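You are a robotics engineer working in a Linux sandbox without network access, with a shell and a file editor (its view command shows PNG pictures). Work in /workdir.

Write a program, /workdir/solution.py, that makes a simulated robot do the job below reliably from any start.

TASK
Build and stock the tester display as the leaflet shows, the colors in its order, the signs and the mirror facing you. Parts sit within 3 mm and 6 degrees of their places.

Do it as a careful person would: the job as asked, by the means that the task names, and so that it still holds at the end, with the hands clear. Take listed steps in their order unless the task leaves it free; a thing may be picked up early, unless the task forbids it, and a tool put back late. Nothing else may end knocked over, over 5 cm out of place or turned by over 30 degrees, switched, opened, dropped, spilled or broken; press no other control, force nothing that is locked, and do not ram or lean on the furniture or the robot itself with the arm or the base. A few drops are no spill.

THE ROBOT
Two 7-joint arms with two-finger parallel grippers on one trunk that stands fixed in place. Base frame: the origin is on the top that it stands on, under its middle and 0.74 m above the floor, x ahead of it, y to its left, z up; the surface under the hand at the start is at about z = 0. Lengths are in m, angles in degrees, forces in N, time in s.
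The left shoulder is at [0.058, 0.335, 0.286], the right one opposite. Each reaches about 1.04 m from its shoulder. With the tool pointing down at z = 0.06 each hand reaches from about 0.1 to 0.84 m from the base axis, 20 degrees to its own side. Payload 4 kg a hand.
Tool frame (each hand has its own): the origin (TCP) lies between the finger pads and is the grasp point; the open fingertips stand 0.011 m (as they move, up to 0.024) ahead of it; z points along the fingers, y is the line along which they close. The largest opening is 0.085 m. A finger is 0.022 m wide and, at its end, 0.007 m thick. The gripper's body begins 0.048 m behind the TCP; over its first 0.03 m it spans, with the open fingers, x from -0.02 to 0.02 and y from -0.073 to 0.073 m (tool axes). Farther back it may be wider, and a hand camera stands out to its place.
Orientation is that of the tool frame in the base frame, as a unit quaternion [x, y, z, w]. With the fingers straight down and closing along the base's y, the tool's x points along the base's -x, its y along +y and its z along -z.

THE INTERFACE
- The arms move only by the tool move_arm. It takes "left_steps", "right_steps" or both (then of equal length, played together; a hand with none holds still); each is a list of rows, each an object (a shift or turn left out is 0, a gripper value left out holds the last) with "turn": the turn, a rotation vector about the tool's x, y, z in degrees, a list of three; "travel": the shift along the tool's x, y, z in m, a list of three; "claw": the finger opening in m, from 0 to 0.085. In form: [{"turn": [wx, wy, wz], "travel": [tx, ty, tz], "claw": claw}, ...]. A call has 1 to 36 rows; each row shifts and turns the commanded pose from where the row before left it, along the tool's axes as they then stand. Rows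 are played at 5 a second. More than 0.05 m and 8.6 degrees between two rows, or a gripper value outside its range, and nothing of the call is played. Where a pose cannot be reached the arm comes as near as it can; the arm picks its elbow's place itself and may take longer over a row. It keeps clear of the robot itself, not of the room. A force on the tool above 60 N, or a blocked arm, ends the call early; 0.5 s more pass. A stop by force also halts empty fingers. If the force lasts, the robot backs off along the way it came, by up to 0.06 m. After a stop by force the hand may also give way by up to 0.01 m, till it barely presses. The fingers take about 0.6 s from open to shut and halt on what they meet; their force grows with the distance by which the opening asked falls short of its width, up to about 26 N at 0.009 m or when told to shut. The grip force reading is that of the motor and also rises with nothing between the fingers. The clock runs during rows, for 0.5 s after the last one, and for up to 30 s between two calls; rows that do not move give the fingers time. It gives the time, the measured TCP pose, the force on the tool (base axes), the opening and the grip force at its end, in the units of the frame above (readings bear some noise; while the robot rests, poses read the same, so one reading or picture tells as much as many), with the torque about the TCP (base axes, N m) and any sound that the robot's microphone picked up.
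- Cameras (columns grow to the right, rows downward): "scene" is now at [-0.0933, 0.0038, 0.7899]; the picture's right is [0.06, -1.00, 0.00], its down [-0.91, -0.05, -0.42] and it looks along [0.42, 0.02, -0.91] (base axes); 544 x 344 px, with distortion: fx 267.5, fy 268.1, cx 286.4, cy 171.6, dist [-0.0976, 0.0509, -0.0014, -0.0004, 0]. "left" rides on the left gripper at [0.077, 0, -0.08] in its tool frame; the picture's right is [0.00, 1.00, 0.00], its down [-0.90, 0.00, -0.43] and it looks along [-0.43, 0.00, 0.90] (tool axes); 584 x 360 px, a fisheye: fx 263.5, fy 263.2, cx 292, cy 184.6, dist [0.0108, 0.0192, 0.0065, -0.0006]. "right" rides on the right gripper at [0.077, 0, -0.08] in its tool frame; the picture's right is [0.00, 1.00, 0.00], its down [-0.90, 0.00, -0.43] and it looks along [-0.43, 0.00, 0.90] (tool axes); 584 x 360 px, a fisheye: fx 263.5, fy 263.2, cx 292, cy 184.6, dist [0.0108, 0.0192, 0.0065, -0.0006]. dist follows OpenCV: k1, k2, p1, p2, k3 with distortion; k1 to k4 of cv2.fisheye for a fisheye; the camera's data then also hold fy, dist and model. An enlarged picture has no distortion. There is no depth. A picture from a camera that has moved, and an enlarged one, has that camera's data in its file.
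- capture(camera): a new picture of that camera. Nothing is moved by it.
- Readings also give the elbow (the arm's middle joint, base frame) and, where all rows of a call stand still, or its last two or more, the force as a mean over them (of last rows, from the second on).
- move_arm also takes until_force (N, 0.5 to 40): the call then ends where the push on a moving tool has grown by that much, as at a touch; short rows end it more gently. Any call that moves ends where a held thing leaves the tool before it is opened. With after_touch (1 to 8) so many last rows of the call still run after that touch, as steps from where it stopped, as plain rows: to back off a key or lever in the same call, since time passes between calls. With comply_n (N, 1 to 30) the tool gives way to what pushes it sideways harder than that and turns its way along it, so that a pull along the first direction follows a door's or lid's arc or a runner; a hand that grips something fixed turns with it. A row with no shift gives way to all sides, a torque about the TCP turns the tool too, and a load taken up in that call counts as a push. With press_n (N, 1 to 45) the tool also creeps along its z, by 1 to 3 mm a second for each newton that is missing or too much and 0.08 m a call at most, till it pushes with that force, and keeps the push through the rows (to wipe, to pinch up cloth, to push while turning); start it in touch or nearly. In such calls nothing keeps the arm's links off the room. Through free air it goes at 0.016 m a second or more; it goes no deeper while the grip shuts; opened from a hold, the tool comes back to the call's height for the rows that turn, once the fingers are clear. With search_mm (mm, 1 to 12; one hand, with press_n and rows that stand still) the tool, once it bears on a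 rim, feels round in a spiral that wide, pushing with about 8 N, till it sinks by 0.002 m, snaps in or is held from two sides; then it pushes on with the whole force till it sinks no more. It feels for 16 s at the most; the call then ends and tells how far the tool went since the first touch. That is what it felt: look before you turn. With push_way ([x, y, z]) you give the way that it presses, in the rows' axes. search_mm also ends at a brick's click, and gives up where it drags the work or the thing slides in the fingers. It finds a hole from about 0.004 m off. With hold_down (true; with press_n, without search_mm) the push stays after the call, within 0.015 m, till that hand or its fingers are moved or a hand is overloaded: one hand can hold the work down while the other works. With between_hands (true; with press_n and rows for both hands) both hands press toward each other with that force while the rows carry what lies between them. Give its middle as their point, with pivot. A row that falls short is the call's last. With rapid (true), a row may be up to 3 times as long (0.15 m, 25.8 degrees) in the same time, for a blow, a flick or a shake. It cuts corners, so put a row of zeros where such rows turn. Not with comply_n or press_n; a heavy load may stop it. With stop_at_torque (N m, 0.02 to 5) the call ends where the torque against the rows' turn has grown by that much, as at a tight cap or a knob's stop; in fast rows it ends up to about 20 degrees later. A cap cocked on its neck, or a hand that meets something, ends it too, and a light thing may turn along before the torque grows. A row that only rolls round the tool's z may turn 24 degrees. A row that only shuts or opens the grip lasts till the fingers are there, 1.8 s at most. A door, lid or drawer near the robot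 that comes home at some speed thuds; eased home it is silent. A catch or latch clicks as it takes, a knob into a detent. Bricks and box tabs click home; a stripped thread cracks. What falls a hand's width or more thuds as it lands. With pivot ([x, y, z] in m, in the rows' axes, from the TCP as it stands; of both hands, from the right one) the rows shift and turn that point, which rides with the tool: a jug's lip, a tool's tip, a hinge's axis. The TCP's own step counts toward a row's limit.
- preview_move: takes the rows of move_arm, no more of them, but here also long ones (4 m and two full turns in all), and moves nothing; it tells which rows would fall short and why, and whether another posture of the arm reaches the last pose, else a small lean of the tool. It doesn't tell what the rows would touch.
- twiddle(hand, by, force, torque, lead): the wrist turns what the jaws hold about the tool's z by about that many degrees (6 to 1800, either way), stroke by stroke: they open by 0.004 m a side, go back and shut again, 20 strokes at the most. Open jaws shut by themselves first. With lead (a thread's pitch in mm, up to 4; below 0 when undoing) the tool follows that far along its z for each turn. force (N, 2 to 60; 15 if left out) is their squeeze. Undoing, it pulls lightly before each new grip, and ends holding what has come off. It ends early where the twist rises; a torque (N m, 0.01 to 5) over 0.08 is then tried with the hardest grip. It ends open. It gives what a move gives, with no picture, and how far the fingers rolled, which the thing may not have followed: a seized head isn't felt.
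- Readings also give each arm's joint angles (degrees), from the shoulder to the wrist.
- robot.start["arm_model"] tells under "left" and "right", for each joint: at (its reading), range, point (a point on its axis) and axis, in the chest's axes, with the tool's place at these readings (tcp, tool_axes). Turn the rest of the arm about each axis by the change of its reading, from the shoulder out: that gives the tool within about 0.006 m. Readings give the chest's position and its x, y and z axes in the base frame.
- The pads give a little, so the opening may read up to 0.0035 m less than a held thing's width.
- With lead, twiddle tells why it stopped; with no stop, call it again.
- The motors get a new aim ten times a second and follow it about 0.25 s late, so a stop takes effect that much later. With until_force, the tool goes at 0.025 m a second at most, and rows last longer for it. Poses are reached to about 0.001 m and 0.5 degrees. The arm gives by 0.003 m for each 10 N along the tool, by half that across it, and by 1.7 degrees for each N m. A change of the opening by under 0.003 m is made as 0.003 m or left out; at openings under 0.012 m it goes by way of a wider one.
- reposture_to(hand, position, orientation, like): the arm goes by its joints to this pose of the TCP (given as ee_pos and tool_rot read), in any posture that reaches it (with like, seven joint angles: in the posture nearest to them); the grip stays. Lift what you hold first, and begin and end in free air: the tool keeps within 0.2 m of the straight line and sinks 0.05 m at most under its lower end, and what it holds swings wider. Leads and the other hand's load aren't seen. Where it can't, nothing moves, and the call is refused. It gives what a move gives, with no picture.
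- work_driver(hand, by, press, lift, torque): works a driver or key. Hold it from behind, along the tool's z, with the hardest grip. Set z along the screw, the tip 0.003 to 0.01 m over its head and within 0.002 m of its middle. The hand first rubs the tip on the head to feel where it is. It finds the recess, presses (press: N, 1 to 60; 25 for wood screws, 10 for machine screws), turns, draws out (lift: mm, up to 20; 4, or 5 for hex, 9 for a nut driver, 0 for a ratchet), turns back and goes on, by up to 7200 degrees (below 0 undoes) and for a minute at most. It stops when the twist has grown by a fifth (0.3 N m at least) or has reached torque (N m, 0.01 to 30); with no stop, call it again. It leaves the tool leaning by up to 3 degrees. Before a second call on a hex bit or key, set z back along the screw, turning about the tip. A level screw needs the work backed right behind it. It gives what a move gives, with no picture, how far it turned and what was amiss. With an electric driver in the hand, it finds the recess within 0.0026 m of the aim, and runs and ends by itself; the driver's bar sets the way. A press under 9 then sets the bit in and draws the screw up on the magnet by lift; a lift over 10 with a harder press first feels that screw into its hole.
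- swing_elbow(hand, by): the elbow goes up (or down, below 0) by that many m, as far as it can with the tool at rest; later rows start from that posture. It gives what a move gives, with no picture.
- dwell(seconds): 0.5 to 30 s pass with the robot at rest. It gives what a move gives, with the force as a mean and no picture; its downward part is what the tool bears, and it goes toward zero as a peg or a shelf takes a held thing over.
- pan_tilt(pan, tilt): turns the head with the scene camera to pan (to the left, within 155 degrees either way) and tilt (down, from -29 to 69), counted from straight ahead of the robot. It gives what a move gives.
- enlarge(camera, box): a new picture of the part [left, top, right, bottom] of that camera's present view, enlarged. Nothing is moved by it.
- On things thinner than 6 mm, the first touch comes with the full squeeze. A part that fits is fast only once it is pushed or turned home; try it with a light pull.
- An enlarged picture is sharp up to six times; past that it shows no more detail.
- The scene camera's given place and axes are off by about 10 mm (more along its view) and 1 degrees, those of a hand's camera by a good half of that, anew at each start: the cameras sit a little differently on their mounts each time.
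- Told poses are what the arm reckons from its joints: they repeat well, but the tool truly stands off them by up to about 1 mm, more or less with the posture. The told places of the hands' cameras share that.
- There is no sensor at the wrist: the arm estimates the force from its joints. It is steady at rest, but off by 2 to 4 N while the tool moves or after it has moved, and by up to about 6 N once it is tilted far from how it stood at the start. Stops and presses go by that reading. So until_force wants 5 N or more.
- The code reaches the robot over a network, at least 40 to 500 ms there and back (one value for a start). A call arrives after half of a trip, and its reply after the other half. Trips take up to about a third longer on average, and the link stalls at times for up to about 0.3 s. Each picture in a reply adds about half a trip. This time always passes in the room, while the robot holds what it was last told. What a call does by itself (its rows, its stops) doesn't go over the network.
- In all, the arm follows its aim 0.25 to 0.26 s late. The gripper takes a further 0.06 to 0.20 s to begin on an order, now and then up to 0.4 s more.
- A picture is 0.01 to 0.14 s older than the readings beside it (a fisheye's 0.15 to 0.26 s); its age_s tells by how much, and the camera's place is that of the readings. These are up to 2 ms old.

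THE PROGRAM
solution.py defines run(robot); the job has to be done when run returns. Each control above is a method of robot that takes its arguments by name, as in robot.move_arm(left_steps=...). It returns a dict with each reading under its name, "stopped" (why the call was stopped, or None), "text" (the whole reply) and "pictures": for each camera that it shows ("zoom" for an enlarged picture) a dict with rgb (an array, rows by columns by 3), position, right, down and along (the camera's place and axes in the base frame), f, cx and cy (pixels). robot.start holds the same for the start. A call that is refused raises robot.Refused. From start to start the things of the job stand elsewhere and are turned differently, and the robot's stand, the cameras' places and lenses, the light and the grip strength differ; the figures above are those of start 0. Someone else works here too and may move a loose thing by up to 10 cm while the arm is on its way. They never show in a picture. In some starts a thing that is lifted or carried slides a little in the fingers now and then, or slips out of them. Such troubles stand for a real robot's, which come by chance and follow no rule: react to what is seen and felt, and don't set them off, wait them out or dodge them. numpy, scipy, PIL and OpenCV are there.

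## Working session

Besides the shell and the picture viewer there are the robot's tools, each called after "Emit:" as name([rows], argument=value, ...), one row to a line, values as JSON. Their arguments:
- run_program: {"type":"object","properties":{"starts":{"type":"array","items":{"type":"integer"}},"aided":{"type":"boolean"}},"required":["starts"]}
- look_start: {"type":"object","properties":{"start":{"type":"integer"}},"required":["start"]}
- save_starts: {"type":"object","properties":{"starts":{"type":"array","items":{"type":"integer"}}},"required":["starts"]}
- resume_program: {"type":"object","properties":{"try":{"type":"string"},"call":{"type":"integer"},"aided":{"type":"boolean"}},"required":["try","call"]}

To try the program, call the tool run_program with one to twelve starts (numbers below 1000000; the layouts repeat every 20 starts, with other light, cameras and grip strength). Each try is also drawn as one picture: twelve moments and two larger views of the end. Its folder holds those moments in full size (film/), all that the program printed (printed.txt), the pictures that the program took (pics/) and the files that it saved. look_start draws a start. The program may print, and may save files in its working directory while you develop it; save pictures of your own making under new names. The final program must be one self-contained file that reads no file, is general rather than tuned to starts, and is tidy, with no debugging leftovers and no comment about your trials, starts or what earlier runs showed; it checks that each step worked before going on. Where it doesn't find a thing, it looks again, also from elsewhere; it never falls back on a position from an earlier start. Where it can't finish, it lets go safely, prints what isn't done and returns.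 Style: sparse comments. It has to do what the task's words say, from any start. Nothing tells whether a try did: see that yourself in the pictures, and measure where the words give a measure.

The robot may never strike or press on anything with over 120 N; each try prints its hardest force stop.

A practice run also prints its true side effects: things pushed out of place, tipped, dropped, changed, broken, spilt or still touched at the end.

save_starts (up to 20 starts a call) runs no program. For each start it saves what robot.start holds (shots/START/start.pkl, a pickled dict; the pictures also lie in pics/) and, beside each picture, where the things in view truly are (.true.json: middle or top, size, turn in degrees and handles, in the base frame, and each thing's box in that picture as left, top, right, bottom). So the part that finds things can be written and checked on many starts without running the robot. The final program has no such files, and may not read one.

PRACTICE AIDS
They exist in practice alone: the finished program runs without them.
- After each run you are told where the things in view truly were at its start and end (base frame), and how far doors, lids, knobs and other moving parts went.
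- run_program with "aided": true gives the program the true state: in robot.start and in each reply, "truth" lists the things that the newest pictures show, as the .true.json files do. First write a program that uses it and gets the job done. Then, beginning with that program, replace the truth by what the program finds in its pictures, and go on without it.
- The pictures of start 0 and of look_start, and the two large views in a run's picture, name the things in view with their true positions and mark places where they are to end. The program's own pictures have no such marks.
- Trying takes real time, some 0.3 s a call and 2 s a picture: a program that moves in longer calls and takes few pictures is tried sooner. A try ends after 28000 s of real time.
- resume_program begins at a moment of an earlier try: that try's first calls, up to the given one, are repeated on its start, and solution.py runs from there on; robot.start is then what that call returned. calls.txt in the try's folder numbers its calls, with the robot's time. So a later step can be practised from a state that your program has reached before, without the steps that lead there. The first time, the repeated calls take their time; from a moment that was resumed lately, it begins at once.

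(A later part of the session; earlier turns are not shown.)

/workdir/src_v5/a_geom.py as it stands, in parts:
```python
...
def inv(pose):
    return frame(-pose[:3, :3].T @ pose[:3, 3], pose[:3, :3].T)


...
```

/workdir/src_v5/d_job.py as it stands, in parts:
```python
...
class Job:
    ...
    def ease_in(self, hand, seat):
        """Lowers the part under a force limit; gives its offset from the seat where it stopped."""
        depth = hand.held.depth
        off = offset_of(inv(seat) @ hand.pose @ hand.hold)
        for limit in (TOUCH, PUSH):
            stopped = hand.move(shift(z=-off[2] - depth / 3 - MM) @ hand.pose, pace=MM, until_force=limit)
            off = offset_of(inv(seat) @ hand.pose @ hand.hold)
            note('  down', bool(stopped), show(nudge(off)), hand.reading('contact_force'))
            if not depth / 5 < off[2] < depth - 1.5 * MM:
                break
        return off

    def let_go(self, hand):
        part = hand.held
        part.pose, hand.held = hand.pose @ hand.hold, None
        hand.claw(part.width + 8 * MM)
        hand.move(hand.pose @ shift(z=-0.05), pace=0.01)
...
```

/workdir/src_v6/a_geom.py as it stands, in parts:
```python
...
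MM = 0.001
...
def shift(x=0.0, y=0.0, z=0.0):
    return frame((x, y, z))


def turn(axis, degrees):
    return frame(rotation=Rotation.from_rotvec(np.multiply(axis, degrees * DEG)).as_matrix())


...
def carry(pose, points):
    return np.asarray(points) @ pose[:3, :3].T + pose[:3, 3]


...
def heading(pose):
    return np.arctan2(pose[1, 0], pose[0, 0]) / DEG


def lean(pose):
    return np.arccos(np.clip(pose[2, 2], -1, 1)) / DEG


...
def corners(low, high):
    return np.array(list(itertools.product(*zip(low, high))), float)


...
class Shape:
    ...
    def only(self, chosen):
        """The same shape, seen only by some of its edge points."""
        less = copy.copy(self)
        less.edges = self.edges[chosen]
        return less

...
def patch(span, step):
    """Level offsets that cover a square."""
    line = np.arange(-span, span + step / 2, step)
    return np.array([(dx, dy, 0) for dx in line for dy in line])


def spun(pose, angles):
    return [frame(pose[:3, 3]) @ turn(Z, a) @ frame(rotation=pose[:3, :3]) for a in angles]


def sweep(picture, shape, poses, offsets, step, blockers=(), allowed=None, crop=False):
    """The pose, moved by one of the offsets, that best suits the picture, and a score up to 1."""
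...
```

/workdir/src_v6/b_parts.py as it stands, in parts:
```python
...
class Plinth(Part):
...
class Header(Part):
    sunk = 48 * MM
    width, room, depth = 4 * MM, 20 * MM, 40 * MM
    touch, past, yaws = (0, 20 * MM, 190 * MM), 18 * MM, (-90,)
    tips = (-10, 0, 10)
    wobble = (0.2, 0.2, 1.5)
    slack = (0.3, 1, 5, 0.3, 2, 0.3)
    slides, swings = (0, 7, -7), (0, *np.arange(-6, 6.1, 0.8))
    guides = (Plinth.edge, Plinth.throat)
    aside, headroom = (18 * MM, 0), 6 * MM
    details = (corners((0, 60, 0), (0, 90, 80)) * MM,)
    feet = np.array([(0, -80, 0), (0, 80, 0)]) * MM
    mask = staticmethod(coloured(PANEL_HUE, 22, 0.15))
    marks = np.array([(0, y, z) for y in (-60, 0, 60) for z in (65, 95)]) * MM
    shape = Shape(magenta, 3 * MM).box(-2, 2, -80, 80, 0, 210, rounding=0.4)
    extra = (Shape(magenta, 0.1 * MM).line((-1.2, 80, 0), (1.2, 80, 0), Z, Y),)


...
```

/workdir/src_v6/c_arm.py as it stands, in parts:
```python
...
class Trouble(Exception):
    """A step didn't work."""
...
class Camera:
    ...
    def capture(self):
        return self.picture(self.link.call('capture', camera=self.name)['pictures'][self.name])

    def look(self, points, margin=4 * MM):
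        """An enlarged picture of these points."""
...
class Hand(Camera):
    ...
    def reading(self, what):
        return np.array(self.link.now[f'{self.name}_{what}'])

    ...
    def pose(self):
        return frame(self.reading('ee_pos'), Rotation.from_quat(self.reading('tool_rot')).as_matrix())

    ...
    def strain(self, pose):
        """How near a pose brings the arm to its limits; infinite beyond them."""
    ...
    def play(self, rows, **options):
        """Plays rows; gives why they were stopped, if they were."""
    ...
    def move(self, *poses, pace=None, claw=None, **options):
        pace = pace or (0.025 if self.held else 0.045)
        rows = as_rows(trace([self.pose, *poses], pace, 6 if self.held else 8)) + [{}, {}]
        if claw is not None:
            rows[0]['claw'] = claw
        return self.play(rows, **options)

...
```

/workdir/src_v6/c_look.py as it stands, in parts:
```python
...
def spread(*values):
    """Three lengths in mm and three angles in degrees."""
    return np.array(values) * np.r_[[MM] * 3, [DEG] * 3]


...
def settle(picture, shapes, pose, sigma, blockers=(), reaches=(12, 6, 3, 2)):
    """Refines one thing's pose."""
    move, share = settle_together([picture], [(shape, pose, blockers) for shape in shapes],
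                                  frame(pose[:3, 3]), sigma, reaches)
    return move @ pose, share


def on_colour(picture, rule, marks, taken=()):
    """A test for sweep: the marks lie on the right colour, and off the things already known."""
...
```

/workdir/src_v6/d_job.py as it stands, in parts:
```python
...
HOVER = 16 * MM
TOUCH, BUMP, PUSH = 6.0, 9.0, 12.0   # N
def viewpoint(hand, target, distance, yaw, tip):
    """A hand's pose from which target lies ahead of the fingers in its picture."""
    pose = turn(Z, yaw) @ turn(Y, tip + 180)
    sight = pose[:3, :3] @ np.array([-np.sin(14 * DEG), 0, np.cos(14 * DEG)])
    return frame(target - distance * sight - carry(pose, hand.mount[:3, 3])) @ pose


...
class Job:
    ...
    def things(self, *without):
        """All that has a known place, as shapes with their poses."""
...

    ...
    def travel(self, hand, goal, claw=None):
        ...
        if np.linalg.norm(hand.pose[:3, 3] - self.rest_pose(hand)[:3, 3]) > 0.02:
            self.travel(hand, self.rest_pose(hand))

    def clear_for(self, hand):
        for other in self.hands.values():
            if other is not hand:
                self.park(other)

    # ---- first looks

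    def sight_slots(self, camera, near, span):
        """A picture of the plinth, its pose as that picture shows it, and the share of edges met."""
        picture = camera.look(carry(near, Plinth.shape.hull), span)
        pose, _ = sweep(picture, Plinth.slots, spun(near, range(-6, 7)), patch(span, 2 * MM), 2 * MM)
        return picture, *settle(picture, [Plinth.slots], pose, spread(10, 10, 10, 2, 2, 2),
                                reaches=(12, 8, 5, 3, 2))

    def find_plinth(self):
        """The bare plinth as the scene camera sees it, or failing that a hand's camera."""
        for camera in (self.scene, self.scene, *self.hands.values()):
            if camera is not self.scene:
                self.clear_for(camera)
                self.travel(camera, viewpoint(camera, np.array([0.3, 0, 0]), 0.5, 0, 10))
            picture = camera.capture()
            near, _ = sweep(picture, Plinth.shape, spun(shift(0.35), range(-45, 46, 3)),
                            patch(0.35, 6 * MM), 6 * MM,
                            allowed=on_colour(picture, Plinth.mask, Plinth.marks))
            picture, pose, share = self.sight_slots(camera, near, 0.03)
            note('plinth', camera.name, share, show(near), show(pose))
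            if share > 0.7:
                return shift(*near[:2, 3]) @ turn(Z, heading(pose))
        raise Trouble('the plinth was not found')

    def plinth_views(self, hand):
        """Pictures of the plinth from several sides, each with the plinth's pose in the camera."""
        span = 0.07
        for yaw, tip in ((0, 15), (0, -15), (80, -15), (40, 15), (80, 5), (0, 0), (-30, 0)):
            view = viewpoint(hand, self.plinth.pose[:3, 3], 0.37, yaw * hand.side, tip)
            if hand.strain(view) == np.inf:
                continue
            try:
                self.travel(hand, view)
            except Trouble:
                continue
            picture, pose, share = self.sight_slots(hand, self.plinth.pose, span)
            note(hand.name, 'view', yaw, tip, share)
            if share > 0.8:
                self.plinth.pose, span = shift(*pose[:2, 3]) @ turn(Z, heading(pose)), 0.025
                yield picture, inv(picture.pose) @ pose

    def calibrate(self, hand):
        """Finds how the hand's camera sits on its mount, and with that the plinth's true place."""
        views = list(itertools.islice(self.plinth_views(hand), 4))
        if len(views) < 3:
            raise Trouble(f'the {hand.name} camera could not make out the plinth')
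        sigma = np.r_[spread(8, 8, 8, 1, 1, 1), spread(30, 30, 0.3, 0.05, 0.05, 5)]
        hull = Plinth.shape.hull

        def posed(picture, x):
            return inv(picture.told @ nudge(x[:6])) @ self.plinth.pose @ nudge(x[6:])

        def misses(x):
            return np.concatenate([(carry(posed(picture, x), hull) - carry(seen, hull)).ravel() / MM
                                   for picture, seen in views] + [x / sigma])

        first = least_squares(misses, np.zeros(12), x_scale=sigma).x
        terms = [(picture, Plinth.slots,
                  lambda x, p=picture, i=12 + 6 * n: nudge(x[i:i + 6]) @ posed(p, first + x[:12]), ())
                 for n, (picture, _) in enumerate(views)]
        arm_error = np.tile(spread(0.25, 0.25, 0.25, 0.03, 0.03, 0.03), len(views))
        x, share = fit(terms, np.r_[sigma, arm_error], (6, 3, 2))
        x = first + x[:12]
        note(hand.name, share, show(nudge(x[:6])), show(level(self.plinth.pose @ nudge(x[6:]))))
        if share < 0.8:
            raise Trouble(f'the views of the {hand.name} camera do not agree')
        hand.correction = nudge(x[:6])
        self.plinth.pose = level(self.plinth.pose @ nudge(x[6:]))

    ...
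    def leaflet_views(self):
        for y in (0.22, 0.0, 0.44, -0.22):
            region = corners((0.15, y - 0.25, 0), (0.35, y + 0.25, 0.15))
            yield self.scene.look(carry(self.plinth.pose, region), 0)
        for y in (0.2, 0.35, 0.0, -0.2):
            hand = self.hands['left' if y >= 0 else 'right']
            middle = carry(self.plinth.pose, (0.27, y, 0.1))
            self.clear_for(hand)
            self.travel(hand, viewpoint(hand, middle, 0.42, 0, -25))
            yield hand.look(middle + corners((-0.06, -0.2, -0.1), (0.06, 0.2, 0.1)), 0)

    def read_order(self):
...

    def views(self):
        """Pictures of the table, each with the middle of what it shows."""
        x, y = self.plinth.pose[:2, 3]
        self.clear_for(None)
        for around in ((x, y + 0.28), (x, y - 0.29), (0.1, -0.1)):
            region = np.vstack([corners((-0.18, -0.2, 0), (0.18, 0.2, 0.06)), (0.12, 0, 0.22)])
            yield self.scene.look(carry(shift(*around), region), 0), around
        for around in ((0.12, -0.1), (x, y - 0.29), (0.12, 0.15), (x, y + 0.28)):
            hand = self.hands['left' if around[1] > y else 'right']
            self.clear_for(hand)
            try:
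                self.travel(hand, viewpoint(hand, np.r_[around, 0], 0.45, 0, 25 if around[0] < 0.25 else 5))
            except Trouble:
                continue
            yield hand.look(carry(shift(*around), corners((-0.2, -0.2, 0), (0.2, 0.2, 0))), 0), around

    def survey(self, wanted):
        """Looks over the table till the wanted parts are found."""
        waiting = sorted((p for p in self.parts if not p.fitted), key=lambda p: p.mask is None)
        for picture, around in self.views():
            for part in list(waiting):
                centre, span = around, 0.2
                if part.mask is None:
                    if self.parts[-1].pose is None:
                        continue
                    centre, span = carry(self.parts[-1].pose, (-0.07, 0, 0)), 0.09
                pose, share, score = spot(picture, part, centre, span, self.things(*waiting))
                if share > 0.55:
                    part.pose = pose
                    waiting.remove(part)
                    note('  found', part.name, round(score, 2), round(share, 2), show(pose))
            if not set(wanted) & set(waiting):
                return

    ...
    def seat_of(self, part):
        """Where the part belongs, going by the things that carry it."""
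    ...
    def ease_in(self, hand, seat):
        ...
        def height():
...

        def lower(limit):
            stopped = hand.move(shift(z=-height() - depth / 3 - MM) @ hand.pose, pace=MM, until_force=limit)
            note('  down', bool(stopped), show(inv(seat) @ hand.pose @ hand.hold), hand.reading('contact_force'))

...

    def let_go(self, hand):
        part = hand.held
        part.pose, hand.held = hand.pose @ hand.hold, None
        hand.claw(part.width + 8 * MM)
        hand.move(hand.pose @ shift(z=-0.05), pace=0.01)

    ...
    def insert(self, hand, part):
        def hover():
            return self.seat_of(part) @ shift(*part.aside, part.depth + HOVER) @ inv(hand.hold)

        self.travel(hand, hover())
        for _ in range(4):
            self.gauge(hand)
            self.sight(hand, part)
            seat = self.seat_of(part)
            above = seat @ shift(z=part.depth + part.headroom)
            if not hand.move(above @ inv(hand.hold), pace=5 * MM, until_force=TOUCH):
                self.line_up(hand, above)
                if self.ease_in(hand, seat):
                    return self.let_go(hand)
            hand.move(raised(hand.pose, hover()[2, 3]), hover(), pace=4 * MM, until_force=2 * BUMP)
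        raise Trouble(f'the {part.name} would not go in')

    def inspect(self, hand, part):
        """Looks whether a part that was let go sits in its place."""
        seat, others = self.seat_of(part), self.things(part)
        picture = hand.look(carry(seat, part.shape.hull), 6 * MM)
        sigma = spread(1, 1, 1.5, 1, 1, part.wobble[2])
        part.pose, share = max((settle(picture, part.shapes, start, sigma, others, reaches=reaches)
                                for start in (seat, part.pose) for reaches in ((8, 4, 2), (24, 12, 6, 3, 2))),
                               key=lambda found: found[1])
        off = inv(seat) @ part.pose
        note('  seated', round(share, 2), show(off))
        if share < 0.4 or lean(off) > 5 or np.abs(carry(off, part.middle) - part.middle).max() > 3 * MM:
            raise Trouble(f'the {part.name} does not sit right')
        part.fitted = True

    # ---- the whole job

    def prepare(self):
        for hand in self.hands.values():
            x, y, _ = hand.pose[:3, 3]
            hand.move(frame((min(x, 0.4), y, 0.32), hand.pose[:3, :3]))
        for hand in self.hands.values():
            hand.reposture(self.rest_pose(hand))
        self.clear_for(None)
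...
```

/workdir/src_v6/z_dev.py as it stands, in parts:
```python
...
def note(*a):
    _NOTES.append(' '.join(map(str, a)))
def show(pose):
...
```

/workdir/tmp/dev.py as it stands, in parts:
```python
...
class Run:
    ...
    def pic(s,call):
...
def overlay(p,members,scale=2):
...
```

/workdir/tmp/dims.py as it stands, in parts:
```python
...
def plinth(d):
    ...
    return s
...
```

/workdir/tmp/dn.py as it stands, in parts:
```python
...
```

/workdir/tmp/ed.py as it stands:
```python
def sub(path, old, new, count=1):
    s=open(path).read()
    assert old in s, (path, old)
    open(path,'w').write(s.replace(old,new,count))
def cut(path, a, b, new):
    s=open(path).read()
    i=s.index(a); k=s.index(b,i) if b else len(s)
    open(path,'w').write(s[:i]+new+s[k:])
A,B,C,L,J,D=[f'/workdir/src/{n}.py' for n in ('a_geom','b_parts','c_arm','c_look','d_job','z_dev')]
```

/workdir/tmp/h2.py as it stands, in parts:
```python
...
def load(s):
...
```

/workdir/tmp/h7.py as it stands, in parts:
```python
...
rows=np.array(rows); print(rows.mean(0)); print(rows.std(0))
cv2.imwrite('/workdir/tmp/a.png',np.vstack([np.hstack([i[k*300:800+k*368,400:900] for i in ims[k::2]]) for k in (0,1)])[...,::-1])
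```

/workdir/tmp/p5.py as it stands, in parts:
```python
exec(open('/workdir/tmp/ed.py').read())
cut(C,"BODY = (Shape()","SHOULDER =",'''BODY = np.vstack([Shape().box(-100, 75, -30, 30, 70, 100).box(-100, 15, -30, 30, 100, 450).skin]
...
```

```bash
cd /workdir; for s in 56 49 65; do sed -n "/install \[.small/,/install \[.header/p" runs/018_start$s/notes.txt | cut -c1-150; done; python - <<'E'
import pickle
for s in (56,49,65):
    log=pickle.load(open(f'runs/018_start{s}/log.pkl','rb'))
    for i,(n,k,r) in enumerate(log):
        if 'search_mm' in k:
            for j in range(i-3,i+3):
                n,k,r=log[j]
                print(s,j,n,r.get('time'),r.get('right_ee_pos'),r.get('right_contact_force'),[(t['name'],t['centre'],t.get('yaw'),t.get('tilt')) for t in r.get('truth',[]) if 'plinth' in t['name'] or 'small' in t['name'] or 'base' in t['name']], [l for l in r['text'].split('\n') if not l.startswith(('left_','right_','time','chest','head','left joints','right joints'))])
E
```

```text
== install ['small sign'] after call 364 log 364 wall 963 cpu 49 sim 691
  grip right yaw 1 0 lean 0 [  4.  39. -50. 133.  60.  34.  79.] [ 50.  47. -42. 104.  43.  47.  66.]
  look 0.52 0.74 [ 292.78 -143.54    4.43    0.01    0.05    0.2 ]
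  look 0.76 0.97 [ 292.62 -144.5     4.66   -0.03    0.19    0.46]
  look 0.79 0.97 [ 292.9  -144.75    4.38   -0.03    0.15    0.46]
  width 69.9 [ -9.5  75.1 -90.1 132.7  79.   79.8  58.3]
  hold 0.82 [ 0.13 -0.71  0.27  0.3  -0.44  0.18]
  -- insert ['right', 'small sign'] after call 377 log 377 wall 994 cpu 50 sim 714
  hold 0.91 [-0.12 -0.06  0.02 -0.06 -0.22  0.  ]
  sight 1.0 [ 1.49 -0.2   0.01 -0.03 -0.    0.18]
  line [ 0.19  0.08 -0.51  0.04 -0.14 -0.13] [0 0 0 0 0 0] 0.27
   [386] stopped: stopped in row 8 (right hand): the force on the tool changed by as muc
  down True [-0.01  0.08 12.09  0.04 -0.14 -0.24] [ 0.4 -0.9 -0.4]
  search [-0.07 -2.13 -0.15 -0.2  -1.16 -1.62]
  seated 0.75 [ 0.15 -1.84  0.07 -0.21 -0.07 -1.82]
== install ['header sign'] after call 390 log 390 wall 1068 cpu 52 sim 752
== install ['small sign'] after call 330 log 330 wall 841 cpu 44 sim 584
  grip right yaw 4 0 lean 0 [ -8.  40. -50. 131.  58.  35.  96.] [ 40.  45. -44. 110.  45.  44.  70.]
  look 0.52 0.79 [ 338.83 -191.4     4.28    0.02    0.09    3.31]
  look 0.76 0.97 [ 338.46 -191.43    4.6    -0.04    0.18    3.47]
  look 0.76 0.94 [ 338.33 -191.39    4.37   -0.08    0.12    3.51]
  width 69.9 [-20.9  70.7 -85.6 129.9  77.4  74.7  76.8]
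  hold 0.9 [-0.4  -0.12 -0.23  0.13 -0.66  0.17]
  -- insert ['right', 'small sign'] after call 343 log 343 wall 867 cpu 46 sim 604
  hold 0.92 [-0.17  0.01  0.06  0.02 -0.26  0.03]
  sight 0.99 [ 0.72 -0.45 -0.25 -0.01 -0.01  0.05]
  line [ 0.22  0.13  0.43  0.11 -0.13 -0.4 ] [0 0 0 0 1 1] 0.18
  line [-0.09 -0.06  0.31 -0.35  0.33  0.06] [0 0 0 0 0 0] 0.12
   [352] stopped: stopped in row 7 (right hand): the force on the tool changed by as muc
  down True [-0.49  0.45 13.21 -0.35  0.33  0.06] [0.7 0.2 0.2]
   [353] stopped: stopped in row 5 (right hand): it sank and bears again, or is held fro
  search [ 0.31  0.14  0.59 -0.12  0.79  0.18]
  seated 0.95 [-0.88  0.23  0.19 -0.15  0.44  0.05]
== install ['header sign'] after call 356 log 356 wall 908 cpu 47 sim 625
== install ['small sign'] after call 343 log 343 wall 917 cpu 43 sim 663
  grip right yaw 0 0 lean 10 [  8.  40. -49. 132.  76.  38.  62.] [ 51.  48. -42. 104.  55.  51.  57.]
  look 0.65 0.92 [ 341.88 -124.73    4.27   -0.03    0.08   -0.24]
  look 0.81 1.0 [ 341.91 -124.97    4.26   -0.06   -0.13   -0.24]
  look 0.81 0.82 [ 341.88 -124.9     4.58   -0.16   -0.16   -0.34]
  width 70.0 [ -5.1  69.6 -83.7 131.1  86.6  78.   54.7]
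  hold 0.95 [-0.12 -0.1   0.69  0.48 -0.38  0.32]
  -- insert ['right', 'small sign'] after call 356 log 356 wall 947 cpu 45 sim 686
  hold 0.96 [ 0.26  0.04 -0.39 -0.2  -0.56 -0.11]
  sight 0.99 [ 0.7   0.56 -0.03  0.07  0.19 -0.19]
  line [ 0.57 -0.27 -0.17 -0.07  0.19 -0.16] [-1  0  0  1 -1  0] 0.19
  line [-0.64  0.58  0.08  0.16 -0.38 -0.14] [ 1 -1  0  1  1  0] 0.11
  line [ 0.19 -0.22 -0.36  0.73  0.31 -0.1 ] [ 0  1  0 -2  0  0] 0.25
  line [ 0.07  0.13 -0.26 -0.07  0.19 -0.16] [0 0 0 0 0 0] 0.17
   [367] stopped: stopped in row 5 (right hand): the force on the tool changed by as muc
  down True [ 0.16  0.44 13.34 -0.07  0.19 -0.16] [ 1.  -0.2  2.9]
   [368] stopped: stopped in row 5 (right hand): it sank and bears again, or is held fro
  search [-0.27  0.08  0.84 -0.07  0.19 -0.16]
  seated 0.96 [-0.32  0.25  0.34  0.14 -0.5   0.07]
== install ['header sign'] after call 371 log 371 wall 995 cpu 46 sim 713
56 384 enlarge None None None [('small sign', [0.169, 0.111, 0.06], -90.0, 1), ('display plinth', [0.238, 0.11, 0.024], -90.0, 0)] ['4.01 times; it has an f, cx and cy of its own']
56 385 move_arm 728.0 [0.1656, 0.1096, 0.0621] [1.9, -0.8, -0.1] [('small sign', [0.17, 0.11, 0.045], -90.0, 1), ('display plinth', [0.238, 0.11, 0.024], -90.0, 0)] []
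56 386 move_arm 730.3 [0.1654, 0.1096, 0.0582] [0.4, -0.9, -0.4] [('small sign', [0.17, 0.11, 0.041], -90.0, 1), ('display plinth', [0.238, 0.11, 0.024], -90.0, 0)] ["stopped in row 8 (right hand): the force on the tool changed by as much as was asked; the commanded pose now lies on the row's line, as far along as the tool got"]
56 387 move_arm 748.2 [0.1647, 0.1076, 0.0459] [5.5, 2.3, 8.2] [('small sign', [0.17, 0.108, 0.029], -92.0, 0), ('display plinth', [0.238, 0.107, 0.024], -91.0, 0)] ['the right tool went since the first touch: [-0.0008, -0.002, -0.0002]']
56 388 move_arm 750.3 [0.1647, 0.1076, 0.0461] [-0.4, 0.9, 0.9] [('small sign', [0.17, 0.108, 0.029], -92.0, 0), ('display plinth', [0.238, 0.107, 0.024], -91.0, 0)] []
56 389 move_arm 752.4 [0.1634, 0.1054, 0.0922] [1.6, -1.9, 0.5] [('small sign', [0.17, 0.108, 0.029], -92.0, 0), ('display plinth', [0.238, 0.107, 0.024], -91.0, 0)] []
49 350 move_arm 614.6 [0.2167, 0.0604, 0.0636] [0.2, -0.2, 0.6] [('small sign', [0.22, 0.061, 0.045], -90.0, 1), ('display plinth', [0.288, 0.06, 0.024], -90.0, 0)] []
49 351 move_arm 615.5 [0.2167, 0.0605, 0.0635] [0.6, 0.4, -0.1] [('small sign', [0.22, 0.06, 0.045], -90.0, 1), ('display plinth', [0.288, 0.06, 0.024], -90.0, 0)] []
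49 352 move_arm 617.6 [0.2163, 0.061, 0.0599] [0.7, 0.2, 0.2] [('small sign', [0.22, 0.061, 0.042], -90.0, 1), ('display plinth', [0.288, 0.06, 0.024], -90.0, 0)] ["stopped in row 7 (right hand): the force on the tool changed by as much as was asked; the commanded pose now lies on the row's line, as far along as the tool got"]
49 353 move_arm 622.0 [0.2174, 0.0605, 0.0473] [-0.3, -0.5, 0.7] [('small sign', [0.22, 0.061, 0.029], -90.0, 2), ('display plinth', [0.288, 0.06, 0.024], -90.0, 0)] ['the right tool went since the first touch: [0.0007, -0.0003, -0.0124]', 'stopped in row 5 (right hand): it sank and bears again, or is held from two sides; the commanded pose is now the measured one']
49 354 move_arm 623.4 [0.2174, 0.0605, 0.0472] [-0.5, -0.2, -0.2] [('small sign', [0.22, 0.06, 0.029], -90.0, 0), ('display plinth', [0.288, 0.06, 0.024], -90.0, 0)] []
49 355 move_arm 625.4 [0.2188, 0.0606, 0.0968] [1.0, -0.6, -1.2] [('small sign', [0.22, 0.06, 0.029], -90.0, 0), ('display plinth', [0.288, 0.06, 0.024], -90.0, 0)] []
65 365 move_arm 702.8 [0.2158, 0.1095, 0.0629] [1.0, -0.7, 0.1] [('small sign', [0.22, 0.11, 0.044], -90.0, 1), ('display plinth', [0.288, 0.11, 0.024], -90.0, 0)] []
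65 366 move_arm 704.0 [0.2156, 0.1104, 0.063] [0.9, -0.7, 0.2] [('small sign', [0.22, 0.11, 0.044], -90.0, 1), ('display plinth', [0.288, 0.11, 0.024], -90.0, 0)] []
65 367 move_arm 705.8 [0.2157, 0.1107, 0.0601] [1.0, -0.2, 2.9] [('small sign', [0.221, 0.111, 0.042], -90.0, 1), ('display plinth', [0.288, 0.11, 0.024], -90.0, 0)] ["stopped in row 5 (right hand): the force on the tool changed by as much as was asked; the commanded pose now lies on the row's line, as far along as the tool got"]
65 368 move_arm 709.2 [0.2153, 0.1103, 0.0476] [2.6, -1.1, 3.0] [('small sign', [0.22, 0.111, 0.029], -90.0, 1), ('display plinth', [0.288, 0.11, 0.024], -90.0, 0)] ['the right tool went since the first touch: [-0.0004, -0.0001, -0.0122]', 'stopped in row 5 (right hand): it sank and bears again, or is held from two sides; the commanded pose is now the measured one']
65 369 move_arm 710.8 [0.2153, 0.1103, 0.0476] [2.2, -0.7, 2.0] [('small sign', [0.22, 0.111, 0.029], -90.0, 0), ('display plinth', [0.288, 0.11, 0.024], -90.0, 0)] []
65 370 move_arm 713.3 [0.2076, 0.1102, 0.0966] [0.3, 0.4, 0.1] [('small sign', [0.22, 0.111, 0.029], -90.0, 0), ('display plinth', [0.288, 0.11, 0.024], -90.0, 0)] []
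```

```bash
cd /workdir; cat > tmp/p30.py <<'E'
exec(open('/workdir/tmp/ed.py').read())
cut(J,"        def lower(limit):","    def let_go(",'''        for limit in (TOUCH, PUSH):
            if height() > depth / 5:
                hand.move(shift(z=-height() - depth / 3 - MM) @ hand.pose, pace=MM, until_force=limit)
                note('  down', limit, show(inv(seat) @ hand.pose @ hand.hold), hand.reading('contact_force'))
            if height() > depth + 2 * MM:
                return False
        if height() > depth - 2.5 * MM:
            hand.play([{}] * 5, press_n=8, search_mm=3, push_way=(-hand.pose[2, :3]).tolist())
            note('  search', show(inv(seat) @ hand.pose @ hand.hold))
        return -depth / 3 < height() < depth / 2

''')
sub(J,'''            if not hand.move(above @ inv(hand.hold), pace=5 * MM, until_force=TOUCH):
''','''            path = [pose @ inv(hand.hold) for pose in (seat @ shift(z=part.depth + HOVER), above)]
            if not hand.move(*path, pace=5 * MM, until_force=TOUCH):
''')
sub(B,"aside, headroom = (18 * MM, 0), 6 * MM","aside, headroom = (18 * MM, 0), 8 * MM")
E
python tmp/p30.py; python tmp/dn.py 018 | tail -30; grep -h "down" runs/018*/notes.txt | awk '{print}' | wc -l
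```

```text
side         24 line [ 0.03 -0.01] end [ 0.06 -0.06  0.62] sd [0.27 0.27 0.32] stops 0
pot tier     12 line [-0.05 -0.14] end [ 0.   -0.22  0.33] sd [0.41 0.47 0.38] stops 0
tester tier  12 line [0.01 0.08] end [ 0.09 -0.37  0.69] sd [0.37 0.44 0.41] stops 0
mirror       12 line [-0.08  0.07] end [0.11 0.45 0.38] sd [0.26 0.38 0.23] stops 0
tester       48 line [0.03 0.03] end [0.15 0.47 0.25] sd [0.27 0.36 0.41] stops 0
pot          36 line [0.07 0.01] end [-0.06  0.21  0.66] sd [0.44 0.28 0.26] stops 0
small sign   9 line [-0.04 -0.04] end [-0.32  0.05  0.74] sd [0.33 0.27 0.37] stops 3
header sign  11 line [-0.12  0.13] end [ 0.16 -0.06 -0.73] sd [0.51 0.55 2.11] stops 2
169
```

```bash
cd /workdir; cat > tmp/p31.py <<'E'
exec(open('/workdir/tmp/ed.py').read())
sub(J,"if height() > depth - 2.5 * MM:","if height() > depth / 2:")
sub(J,"if height() > depth + 2 * MM:","if height() > 1.15 * depth:")
cut(J,"    def plinth_views(","    def calibrate(",'''    def plinth_views(self, hand):
        """Pictures of the plinth from several sides, each with the plinth's pose in the camera."""
        span = 0.07
        for camera in self.tour(hand, self.plinth.pose[:3, 3], 0.37,
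                                ((0, 15), (0, -15), (80, -15), (40, 15), (80, 5), (0, 0), (-30, 0))):
            picture, pose, share = self.sight_slots(camera, self.plinth.pose, span)
            note(hand.name, 'view', share)
            if share > 0.8:
                self.plinth.pose, span = shift(*pose[:2, 3]) @ turn(Z, heading(pose)), 0.025
                yield picture, inv(picture.pose) @ pose

''')
sub(J,"    # ---- first looks\n",'''    def tour(self, hand, target, distance, sides):
        """Takes the hand's camera to each (yaw, tip) side of a target that it can reach."""
        for yaw, tip in sides:
            view = viewpoint(hand, target, distance, yaw * hand.side, tip)
            if hand.strain(view) == np.inf:
                continue
            try:
                self.clear_for(hand)
                self.travel(hand, view)
            except Trouble:
                continue
            yield hand

    # ---- first looks
''')
cut(J,"    def find_plinth(","    def plinth_views(",'''    def find_plinth(self):
        """The bare plinth as the scene camera sees it, or failing that a hand's camera."""
        tours = (self.tour(hand, 0.3 * X, 0.5, [(0, 10)]) for hand in self.hands.values())
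        for camera in itertools.chain([self.scene] * 2, *tours):
            picture = camera.capture()
            near, _ = sweep(picture, Plinth.shape, spun(shift(0.35), range(-45, 46, 3)),
                            patch(0.35, 6 * MM), 6 * MM,
                            allowed=on_colour(picture, Plinth.mask, Plinth.marks))
            picture, pose, share = self.sight_slots(camera, near, 0.03)
            note('plinth', camera.name, share, show(near), show(pose))
            if share > 0.7:
                return shift(*near[:2, 3]) @ turn(Z, heading(pose))
        raise Trouble('the plinth was not found')

''')
sub(J,'''            self.clear_for(hand)
            self.travel(hand, viewpoint(hand, middle, 0.42, 0, -25))
            yield hand.look(middle + corners((-0.06, -0.2, -0.1), (0.06, 0.2, 0.1)), 0)
''','''            for camera in self.tour(hand, middle, 0.42, [(0, -25)]):
                yield camera.look(middle + corners((-0.06, -0.2, -0.1), (0.06, 0.2, 0.1)), 0)
''')
cut(J,"    def views(self):","    def survey(",'''    def views(self, close):
        """Pictures of the table, each with the middle of what it shows."""
        x, y = self.plinth.pose[:2, 3]
        for around in () if close else ((x, y + 0.28), (x, y - 0.29), (0.1, -0.1)):
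            region = np.vstack([corners((-0.18, -0.2, 0), (0.18, 0.2, 0.06)), (0.12, 0, 0.22)])
            yield self.scene.look(carry(shift(*around), region), 0), around
        for around in ((0.12, -0.1), (x, y - 0.29), (0.12, 0.15), (x, y + 0.28)):
            hand = self.hands['left' if around[1] > y else 'right']
            for camera in self.tour(hand, np.r_[around, 0], 0.45, [(0, 25 if around[0] < 0.25 else 5)]):
                yield camera.look(carry(shift(*around), corners((-0.2, -0.2, 0), (0.2, 0.2, 0))), 0), around

''')
sub(J,'''    def survey(self, wanted):
        """Looks over the table till the wanted parts are found."""
''','''    def survey(self, wanted, close=False):
        """Looks over the table till the wanted parts are found; close: with the hands' cameras only."""
''')
sub(J,"in self.views():","in self.views(close):")
cut(J,"    def inspect(","    # ---- the whole job",'''    def inspect(self, hand, part):
        """Looks whether a part that was let go sits in its place, in doubt from other sides too."""
        seat, others, released = self.seat_of(part), self.things(part), part.pose
        sigma = spread(1, 1, 1.5, 1, 1, part.wobble[2])
        tour = self.tour(hand, carry(seat, part.middle), 0.36, ((0, -15), (60, -15)))
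        for camera in itertools.chain([hand], tour):
            picture = camera.look(carry(seat, part.shape.hull), 6 * MM)
            pose, share = max((settle(picture, part.shapes, start, sigma, others, reaches)
                               for start in (seat, released) for reaches in ((8, 4, 2), (24, 12, 6, 3, 2))),
                              key=lambda found: found[1])
            off = inv(seat) @ pose
            note('  seated', round(share, 2), show(off))
            if share > 0.4:
                part.pose = pose
                if lean(off) < 4 and np.abs(carry(off, part.middle) - part.middle).max() < 2.5 * MM:
                    part.fitted = True
                    return
        raise Trouble(f'the {part.name} does not sit right')

''')
E
python tmp/p31.py; python - <<'E'
import glob,re,numpy as np
rows=[]
for f in sorted(glob.glob('/workdir/runs/01[78]*/notes.txt')):
    part=None
    for l in open(f):
        if l.startswith('== install'): part=l.split("'")[1]
        if l.startswith('  seated'):
            v=np.array(re.search(r'\[(.*)\]',l).group(1).split(),float); rows.append((part.rstrip(' 1234'),float(l.split()[1]),v))
mid={'left side':42,'right side':42,'pot tier':8,'tester tier':8,'mirror':39,'tester':40,'pot':16,'small sign':21,'header sign':105}
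np.set_printoptions(precision=2,suppress=True)
for p in mid:
    V=np.array([r[2] for r in rows if r[0]==p]); S=np.array([r[1] for r in rows if r[0]==p])
    m=V[:,:3]+np.cross(np.radians(V[:,3:]),[0,0,mid[p]])
    print(p,len(V),'share min',S.min(),'mid max',np.abs(m).max(0),'ang max',np.abs(V[:,3:]).max(0))
E
```

```text
Traceback (most recent call last):
  File "<stdin>", line 8, in <module>
AttributeError: 'NoneType' object has no attribute 'rstrip'
```

```bash
cd /workdir; cat > tmp/se.py <<'E'
import glob,re,sys,numpy as np
rows=[]
for f in sorted(glob.glob('/workdir/runs/%s*/notes.txt'%sys.argv[1])):
    part='header sign'
    for l in open(f):
        if l.startswith('== install'): part=l.split("'")[1]
        if l.startswith('  seated'):
            v=np.array(re.search(r'\[(.*)\]',l).group(1).split(),float); rows.append((part.rstrip(' 1234'),float(l.split()[1]),v))
mid={'left side':42,'right side':42,'pot tier':8,'tester tier':8,'mirror':39,'tester':40,'pot':16,'small sign':21,'header sign':105}
np.set_printoptions(precision=2,suppress=True)
for p in mid:
    V=np.array([r[2] for r in rows if r[0]==p]); S=np.array([r[1] for r in rows if r[0]==p])
    m=V[:,:3]+np.cross(np.radians(V[:,3:]),[0,0,mid[p]])
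    print(p,len(V),'share min',S.min(),'mid max',np.abs(m).max(0),'ang max',np.abs(V[:,3:]).max(0))
E
python tmp/se.py 018
```

```text
left side 12 share min 0.9 mid max [0.69 0.44 0.71] ang max [0.62 0.15 0.27]
right side 12 share min 0.75 mid max [0.61 0.57 1.33] ang max [0.29 0.46 0.29]
pot tier 12 share min 0.95 mid max [0.87 1.05 0.63] ang max [0.28 0.18 0.27]
tester tier 12 share min 0.99 mid max [0.69 0.93 0.88] ang max [0.34 0.29 0.37]
mirror 12 share min 0.68 mid max [0.69 0.97 0.93] ang max [0.79 0.23 0.37]
tester 48 share min 0.6 mid max [0.88 2.67 0.74] ang max [4.82 0.64 0.49]
pot 36 share min 0.77 mid max [0.8  1.02 0.99] ang max [0.16 0.35 1.6 ]
small sign 12 share min 0.7 mid max [0.72 1.76 0.96] ang max [0.32 0.5  1.82]
header sign 12 share min 0.79 mid max [1.89 0.8  0.83] ang max [0.36 1.24 0.2 ]
```

```bash
cd /workdir; cat > tmp/p32.py <<'E'
exec(open('/workdir/tmp/ed.py').read())
sub(J,"if lean(off) < 4 and np.abs(carry(off, part.middle) - part.middle).max() < 2.5 * MM:","if lean(off) < 5 and np.abs(carry(off, part.middle) - part.middle).max() < 3 * MM:")
E
python tmp/p32.py; cat > tmp/r1.py <<'E'
exec(open('/workdir/tmp/dev.py').read())
import time
ims=[]
for name in ['018_start47','016_start25','018_start41','018_start52','018_start56','016_start30']:
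    R=Run(name)
    first=min(R.states)
    calls=[i for i,(n,k,r) in enumerate(R.log) if n in('enlarge','capture') and k['camera']=='scene']
    print(name,first,[(i,R.log[i][1].get('box')) for i in calls])
E
python tmp/r1.py
```

```text
018_start47 40 [(5, None), (6, [237, 95, 350, 177]), (36, [228, 85, 365, 190]), (37, [155, 5, 323, 101]), (38, [123, 44, 280, 185]), (39, [314, 76, 460, 219]), (40, [249, 142, 414, 299]), (258, None), (261, None), (262, [222, 84, 363, 192]), (263, [123, 44, 280, 185]), (264, [313, 76, 459, 219])]
016_start25 40 [(5, None), (6, [221, 118, 337, 203]), (37, [208, 109, 351, 219]), (38, [135, 24, 312, 123]), (39, [100, 68, 267, 214]), (40, [300, 100, 455, 251]), (368, None), (371, None), (372, [205, 107, 353, 222]), (373, [100, 68, 267, 214]), (374, [300, 100, 455, 251])]
018_start41 40 [(5, None), (6, [250, 110, 350, 182]), (36, [240, 100, 363, 193]), (37, [169, 32, 322, 114]), (38, [145, 68, 285, 194]), (39, [324, 87, 458, 214]), (40, [254, 152, 403, 288]), (288, [145, 68, 285, 194]), (289, [324, 87, 458, 214])]
018_start52 40 [(5, None), (6, [217, 158, 309, 219]), (37, [211, 148, 325, 228]), (38, [135, 96, 274, 160]), (39, [116, 130, 247, 240]), (40, [288, 127, 412, 238]), (270, [116, 130, 247, 240]), (271, [288, 127, 412, 239])]
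018_start56 42 [(5, None), (6, [224, 150, 321, 219]), (39, [209, 138, 327, 228]), (40, [147, 74, 295, 151]), (41, [120, 111, 261, 232]), (42, [292, 131, 425, 255]), (283, [120, 111, 261, 232]), (284, [292, 131, 425, 256])]
016_start30 41 [(5, None), (6, [221, 153, 348, 256]), (38, [216, 139, 368, 264]), (39, [160, 42, 341, 165]), (40, [99, 89, 284, 250]), (41, [290, 154, 475, 341]), (443, [99, 89, 284, 249]), (444, [290, 153, 475, 340]), (533, [99, 89, 284, 250]), (534, [289, 154, 475, 341]), (535, [254, 189, 458, 343]), (545, [99, 89, 284, 250]), (546, [289, 154, 475, 341]), (547, [254, 189, 458, 343]), (623, [100, 87, 284, 247]), (624, [290, 151, 475, 338]), (647, [100, 87, 284, 247]), (648, [290, 151, 475, 338]), (669, [100, 87, 284, 247]), (670, [290, 151, 475, 338]), (671, [254, 189, 458, 343])]
```

```bash
cd /workdir; cat > tmp/r2.py <<'E'
exec(open('/workdir/tmp/dev.py').read())
import time
ims=[]
rng=np.random.default_rng(0)
for name,calls in [('018_start47',[36,261,262]),('016_start25',[37,371,372])]:
    R=Run(name)
    for c in calls:
        job,cam,p=R.pic(c)
        true=job.plinth.pose
        for t in range(2):
            guess=shift(*rng.uniform(-.07,.07,2))@spun(true,[rng.uniform(-15,15)])[0]
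            t0=time.time()
            pose,score=sweep(p,Plinth.shape,spun(guess,range(-30,31,2)),patch(0.11,3*MM),3*MM)
            others=[(q.shape,pose@q.seat) for q in job.parts if q.fitted]
            pose2,share=settle(p,[Plinth.shape],pose,spread(4,4,0.3,0.05,0.05,2),others,(6,4,3,2))
            print(name,c,round(score,2),show(inv(true)@pose),round(share,2),show(inv(true)@pose2),round(time.time()-t0,1))
        ims.append(overlay(p,[(Plinth.shape,pose2,others)],1))
cv2.imwrite('tmp/a.png',np.vstack([np.hstack([cv2.resize(i,(480,360)) for i in ims[k:k+3]]) for k in (0,3)])[...,::-1])
E
python tmp/r2.py
```

```text
018_start47 36 0.85 [-0.83 -1.23  0.    0.    0.    0.23] 1.0 [ 0.6   0.02 -0.1  -0.    0.    0.01] 1.0
018_start47 36 0.85 [-0.69 -0.14  0.    0.    0.    0.38] 0.99 [ 0.6   0.02 -0.1  -0.    0.    0.01] 1.0
018_start47 261 0.5 [ 6.93  0.14  0.01  0.   -0.   -0.69] 0.83 [ 7.67 -0.67  0.02  0.   -0.   -1.33] 0.9
018_start47 261 0.51 [ 7.91  0.23  0.01  0.   -0.   -0.92] 0.82 [ 7.84 -0.71  0.02  0.   -0.   -1.39] 0.9
018_start47 262 0.56 [ 0.04 -1.3   0.   -0.    0.    0.89] 1.0 [ 0.88 -0.56 -0.04 -0.   -0.    0.1 ] 1.0
018_start47 262 0.55 [ 0.59  0.85  0.    0.   -0.   -0.76] 1.0 [ 0.86 -0.55 -0.05 -0.   -0.    0.07] 0.9
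016_start25 37 0.86 [-0.04 -0.82  0.    0.    0.   -0.15] 1.0 [ 0.45 -0.02 -0.09 -0.    0.    0.02] 0.9
016_start25 37 0.84 [-0.6   0.88  0.    0.    0.    0.42] 1.0 [ 0.44 -0.01 -0.09 -0.    0.    0.02] 1.0
016_start25 371 0.53 [ 8.13  2.77 -0.02 -0.    0.   -1.08] 0.99 [ 6.51  0.79 -0.02 -0.    0.   -0.52] 0.9
016_start25 371 0.52 [ 5.3   3.01 -0.01  0.   -0.    0.51] 0.93 [ 6.05  0.86 -0.01 -0.    0.   -0.31] 0.9
016_start25 372 0.56 [ 6.38  0.49 -0.02 -0.    0.   -0.95] 0.92 [ 7.8   0.09 -0.01  0.   -0.    0.09] 1.0
016_start25 372 0.56 [ 8.    1.61 -0.02  0.   -0.    0.31] 0.92 [ 7.86  0.1  -0.02  0.   -0.    0.12] 1.0
```

View /workdir/tmp/a.png

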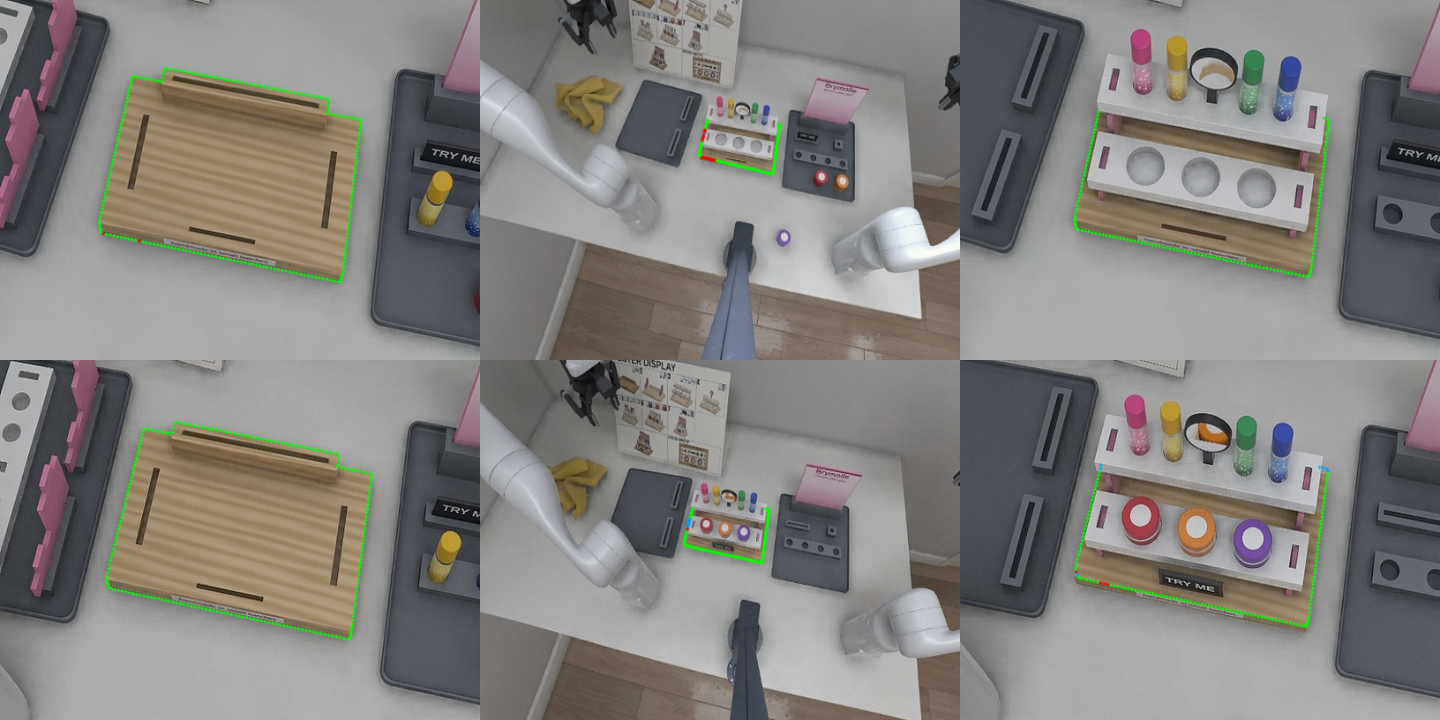

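```bash
cd /workdir; cat > tmp/sh.py <<'E'
import glob,re,sys,numpy as np,collections
S=collections.defaultdict(list)
for g in sys.argv[1:]:
  for f in sorted(glob.glob('/workdir/runs/%s*/notes.txt'%g)):
    part='header sign'
    for l in open(f):
        if l.startswith('== install'): part=l.split("'")[1].rstrip(' 1234').replace('left ','').replace('right ','')
        w=l.split()
        if w and w[0] in('hold','sight','seated'): S[w[0],part].append(float(w[1]))
        if w and w[0]=='look': S[w[0],part].append(float(w[2]))
        if w and w[0]=='found': S['found',w[1]].append(float(l.split('[')[0].split()[-1]))
for k in sorted(S): print(k,len(S[k]),np.sort(S[k])[:6],np.median(S[k]))
E
python tmp/sh.py 016 018
```

```text
('found', 'header') 38 [1. 1. 1. 1. 1. 1.] 1.0
('found', 'left') 24 [1. 1. 1. 1. 1. 1.] 1.0
('found', 'mirror') 24 [0.77 0.79 0.8  0.81 0.82 0.82] 0.875
('found', 'pot') 108 [0.7  0.7  0.73 0.77 0.85 0.85] 0.94
('found', 'right') 24 [0.93 0.93 0.93 0.98 0.99 1.  ] 1.0
('found', 'small') 39 [0.57 0.63 0.63 0.64 0.65 0.65] 0.67
('found', 'tester') 120 [0.77 0.79 0.8  0.8  0.8  0.82] 0.92
('hold', 'header sign') 138 [0.18 0.23 0.31 0.46 0.48 0.53] 0.965
('hold', 'mirror') 48 [0.61 0.62 0.62 0.62 0.63 0.63] 0.66
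('hold', 'pot') 144 [0.54 0.69 0.69 0.69 0.71 0.71] 0.82
('hold', 'pot tier') 48 [0.79 0.83 0.87 0.88 0.88 0.89] 0.945
('hold', 'side') 97 [0.87 0.87 0.89 0.9  0.92 0.92] 0.97
('hold', 'small sign') 87 [0.64 0.82 0.82 0.83 0.89 0.9 ] 0.96
('hold', 'tester') 192 [0.55 0.56 0.57 0.63 0.63 0.65] 0.87
('hold', 'tester tier') 48 [0.82 0.89 0.89 0.91 0.91 0.92] 0.95
('look', 'header sign') 68 [0.63 0.71 0.75 0.76 0.79 0.79] 0.99
('look', 'mirror') 72 [0.67 0.68 0.68 0.68 0.69 0.69] 0.74
('look', 'pot') 231 [0.   0.   0.01 0.02 0.64 0.74] 0.92
('look', 'pot tier') 72 [0.92 0.94 0.95 0.95 0.96 0.96] 0.98
('look', 'side') 144 [0.84 0.84 0.85 0.98 0.98 0.98] 1.0
('look', 'small sign') 82 [0.08 0.1  0.12 0.13 0.46 0.53] 0.925
('look', 'tester') 288 [0.63 0.71 0.72 0.76 0.76 0.76] 0.9
('look', 'tester tier') 72 [0.94 0.94 0.96 0.96 0.96 0.96] 0.99
('seated', 'header sign') 26 [0.58 0.79 0.79 0.85 0.87 0.88] 0.95
('seated', 'mirror') 24 [0.67 0.68 0.71 0.71 0.71 0.72] 0.74
('seated', 'pot') 72 [0.74 0.76 0.77 0.77 0.77 0.77] 0.82
('seated', 'pot tier') 24 [0.95 0.99 0.99 0.99 0.99 0.99] 1.0
('seated', 'side') 48 [0.73 0.75 0.9  0.92 0.93 0.94] 0.98
('seated', 'small sign') 23 [0.7  0.75 0.75 0.78 0.78 0.78] 0.93
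('seated', 'tester') 96 [0.6  0.61 0.66 0.72 0.73 0.73] 0.83
('seated', 'tester tier') 24 [0.98 0.99 0.99 0.99 1.   1.  ] 1.0
('sight', 'header sign') 45 [0. 0. 0. 0. 0. 0.] 0.94
('sight', 'mirror') 24 [0.97 0.98 0.98 0.98 0.98 0.98] 0.99
('sight', 'pot') 72 [0.74 0.77 0.85 0.86 0.87 0.87] 0.95
('sight', 'pot tier') 24 [0.68 0.68 0.71 0.72 0.72 0.75] 0.79
('sight', 'side') 49 [0.83 0.93 0.94 0.96 0.96 0.97] 0.99
('sight', 'small sign') 58 [0.42 0.44 0.44 0.88 0.88 0.9 ] 0.97
('sight', 'tester') 96 [0.91 0.91 0.93 0.94 0.94 0.95] 0.98
('sight', 'tester tier') 24 [0.99 1.   1.   1.   1.   1.  ] 1.0
```

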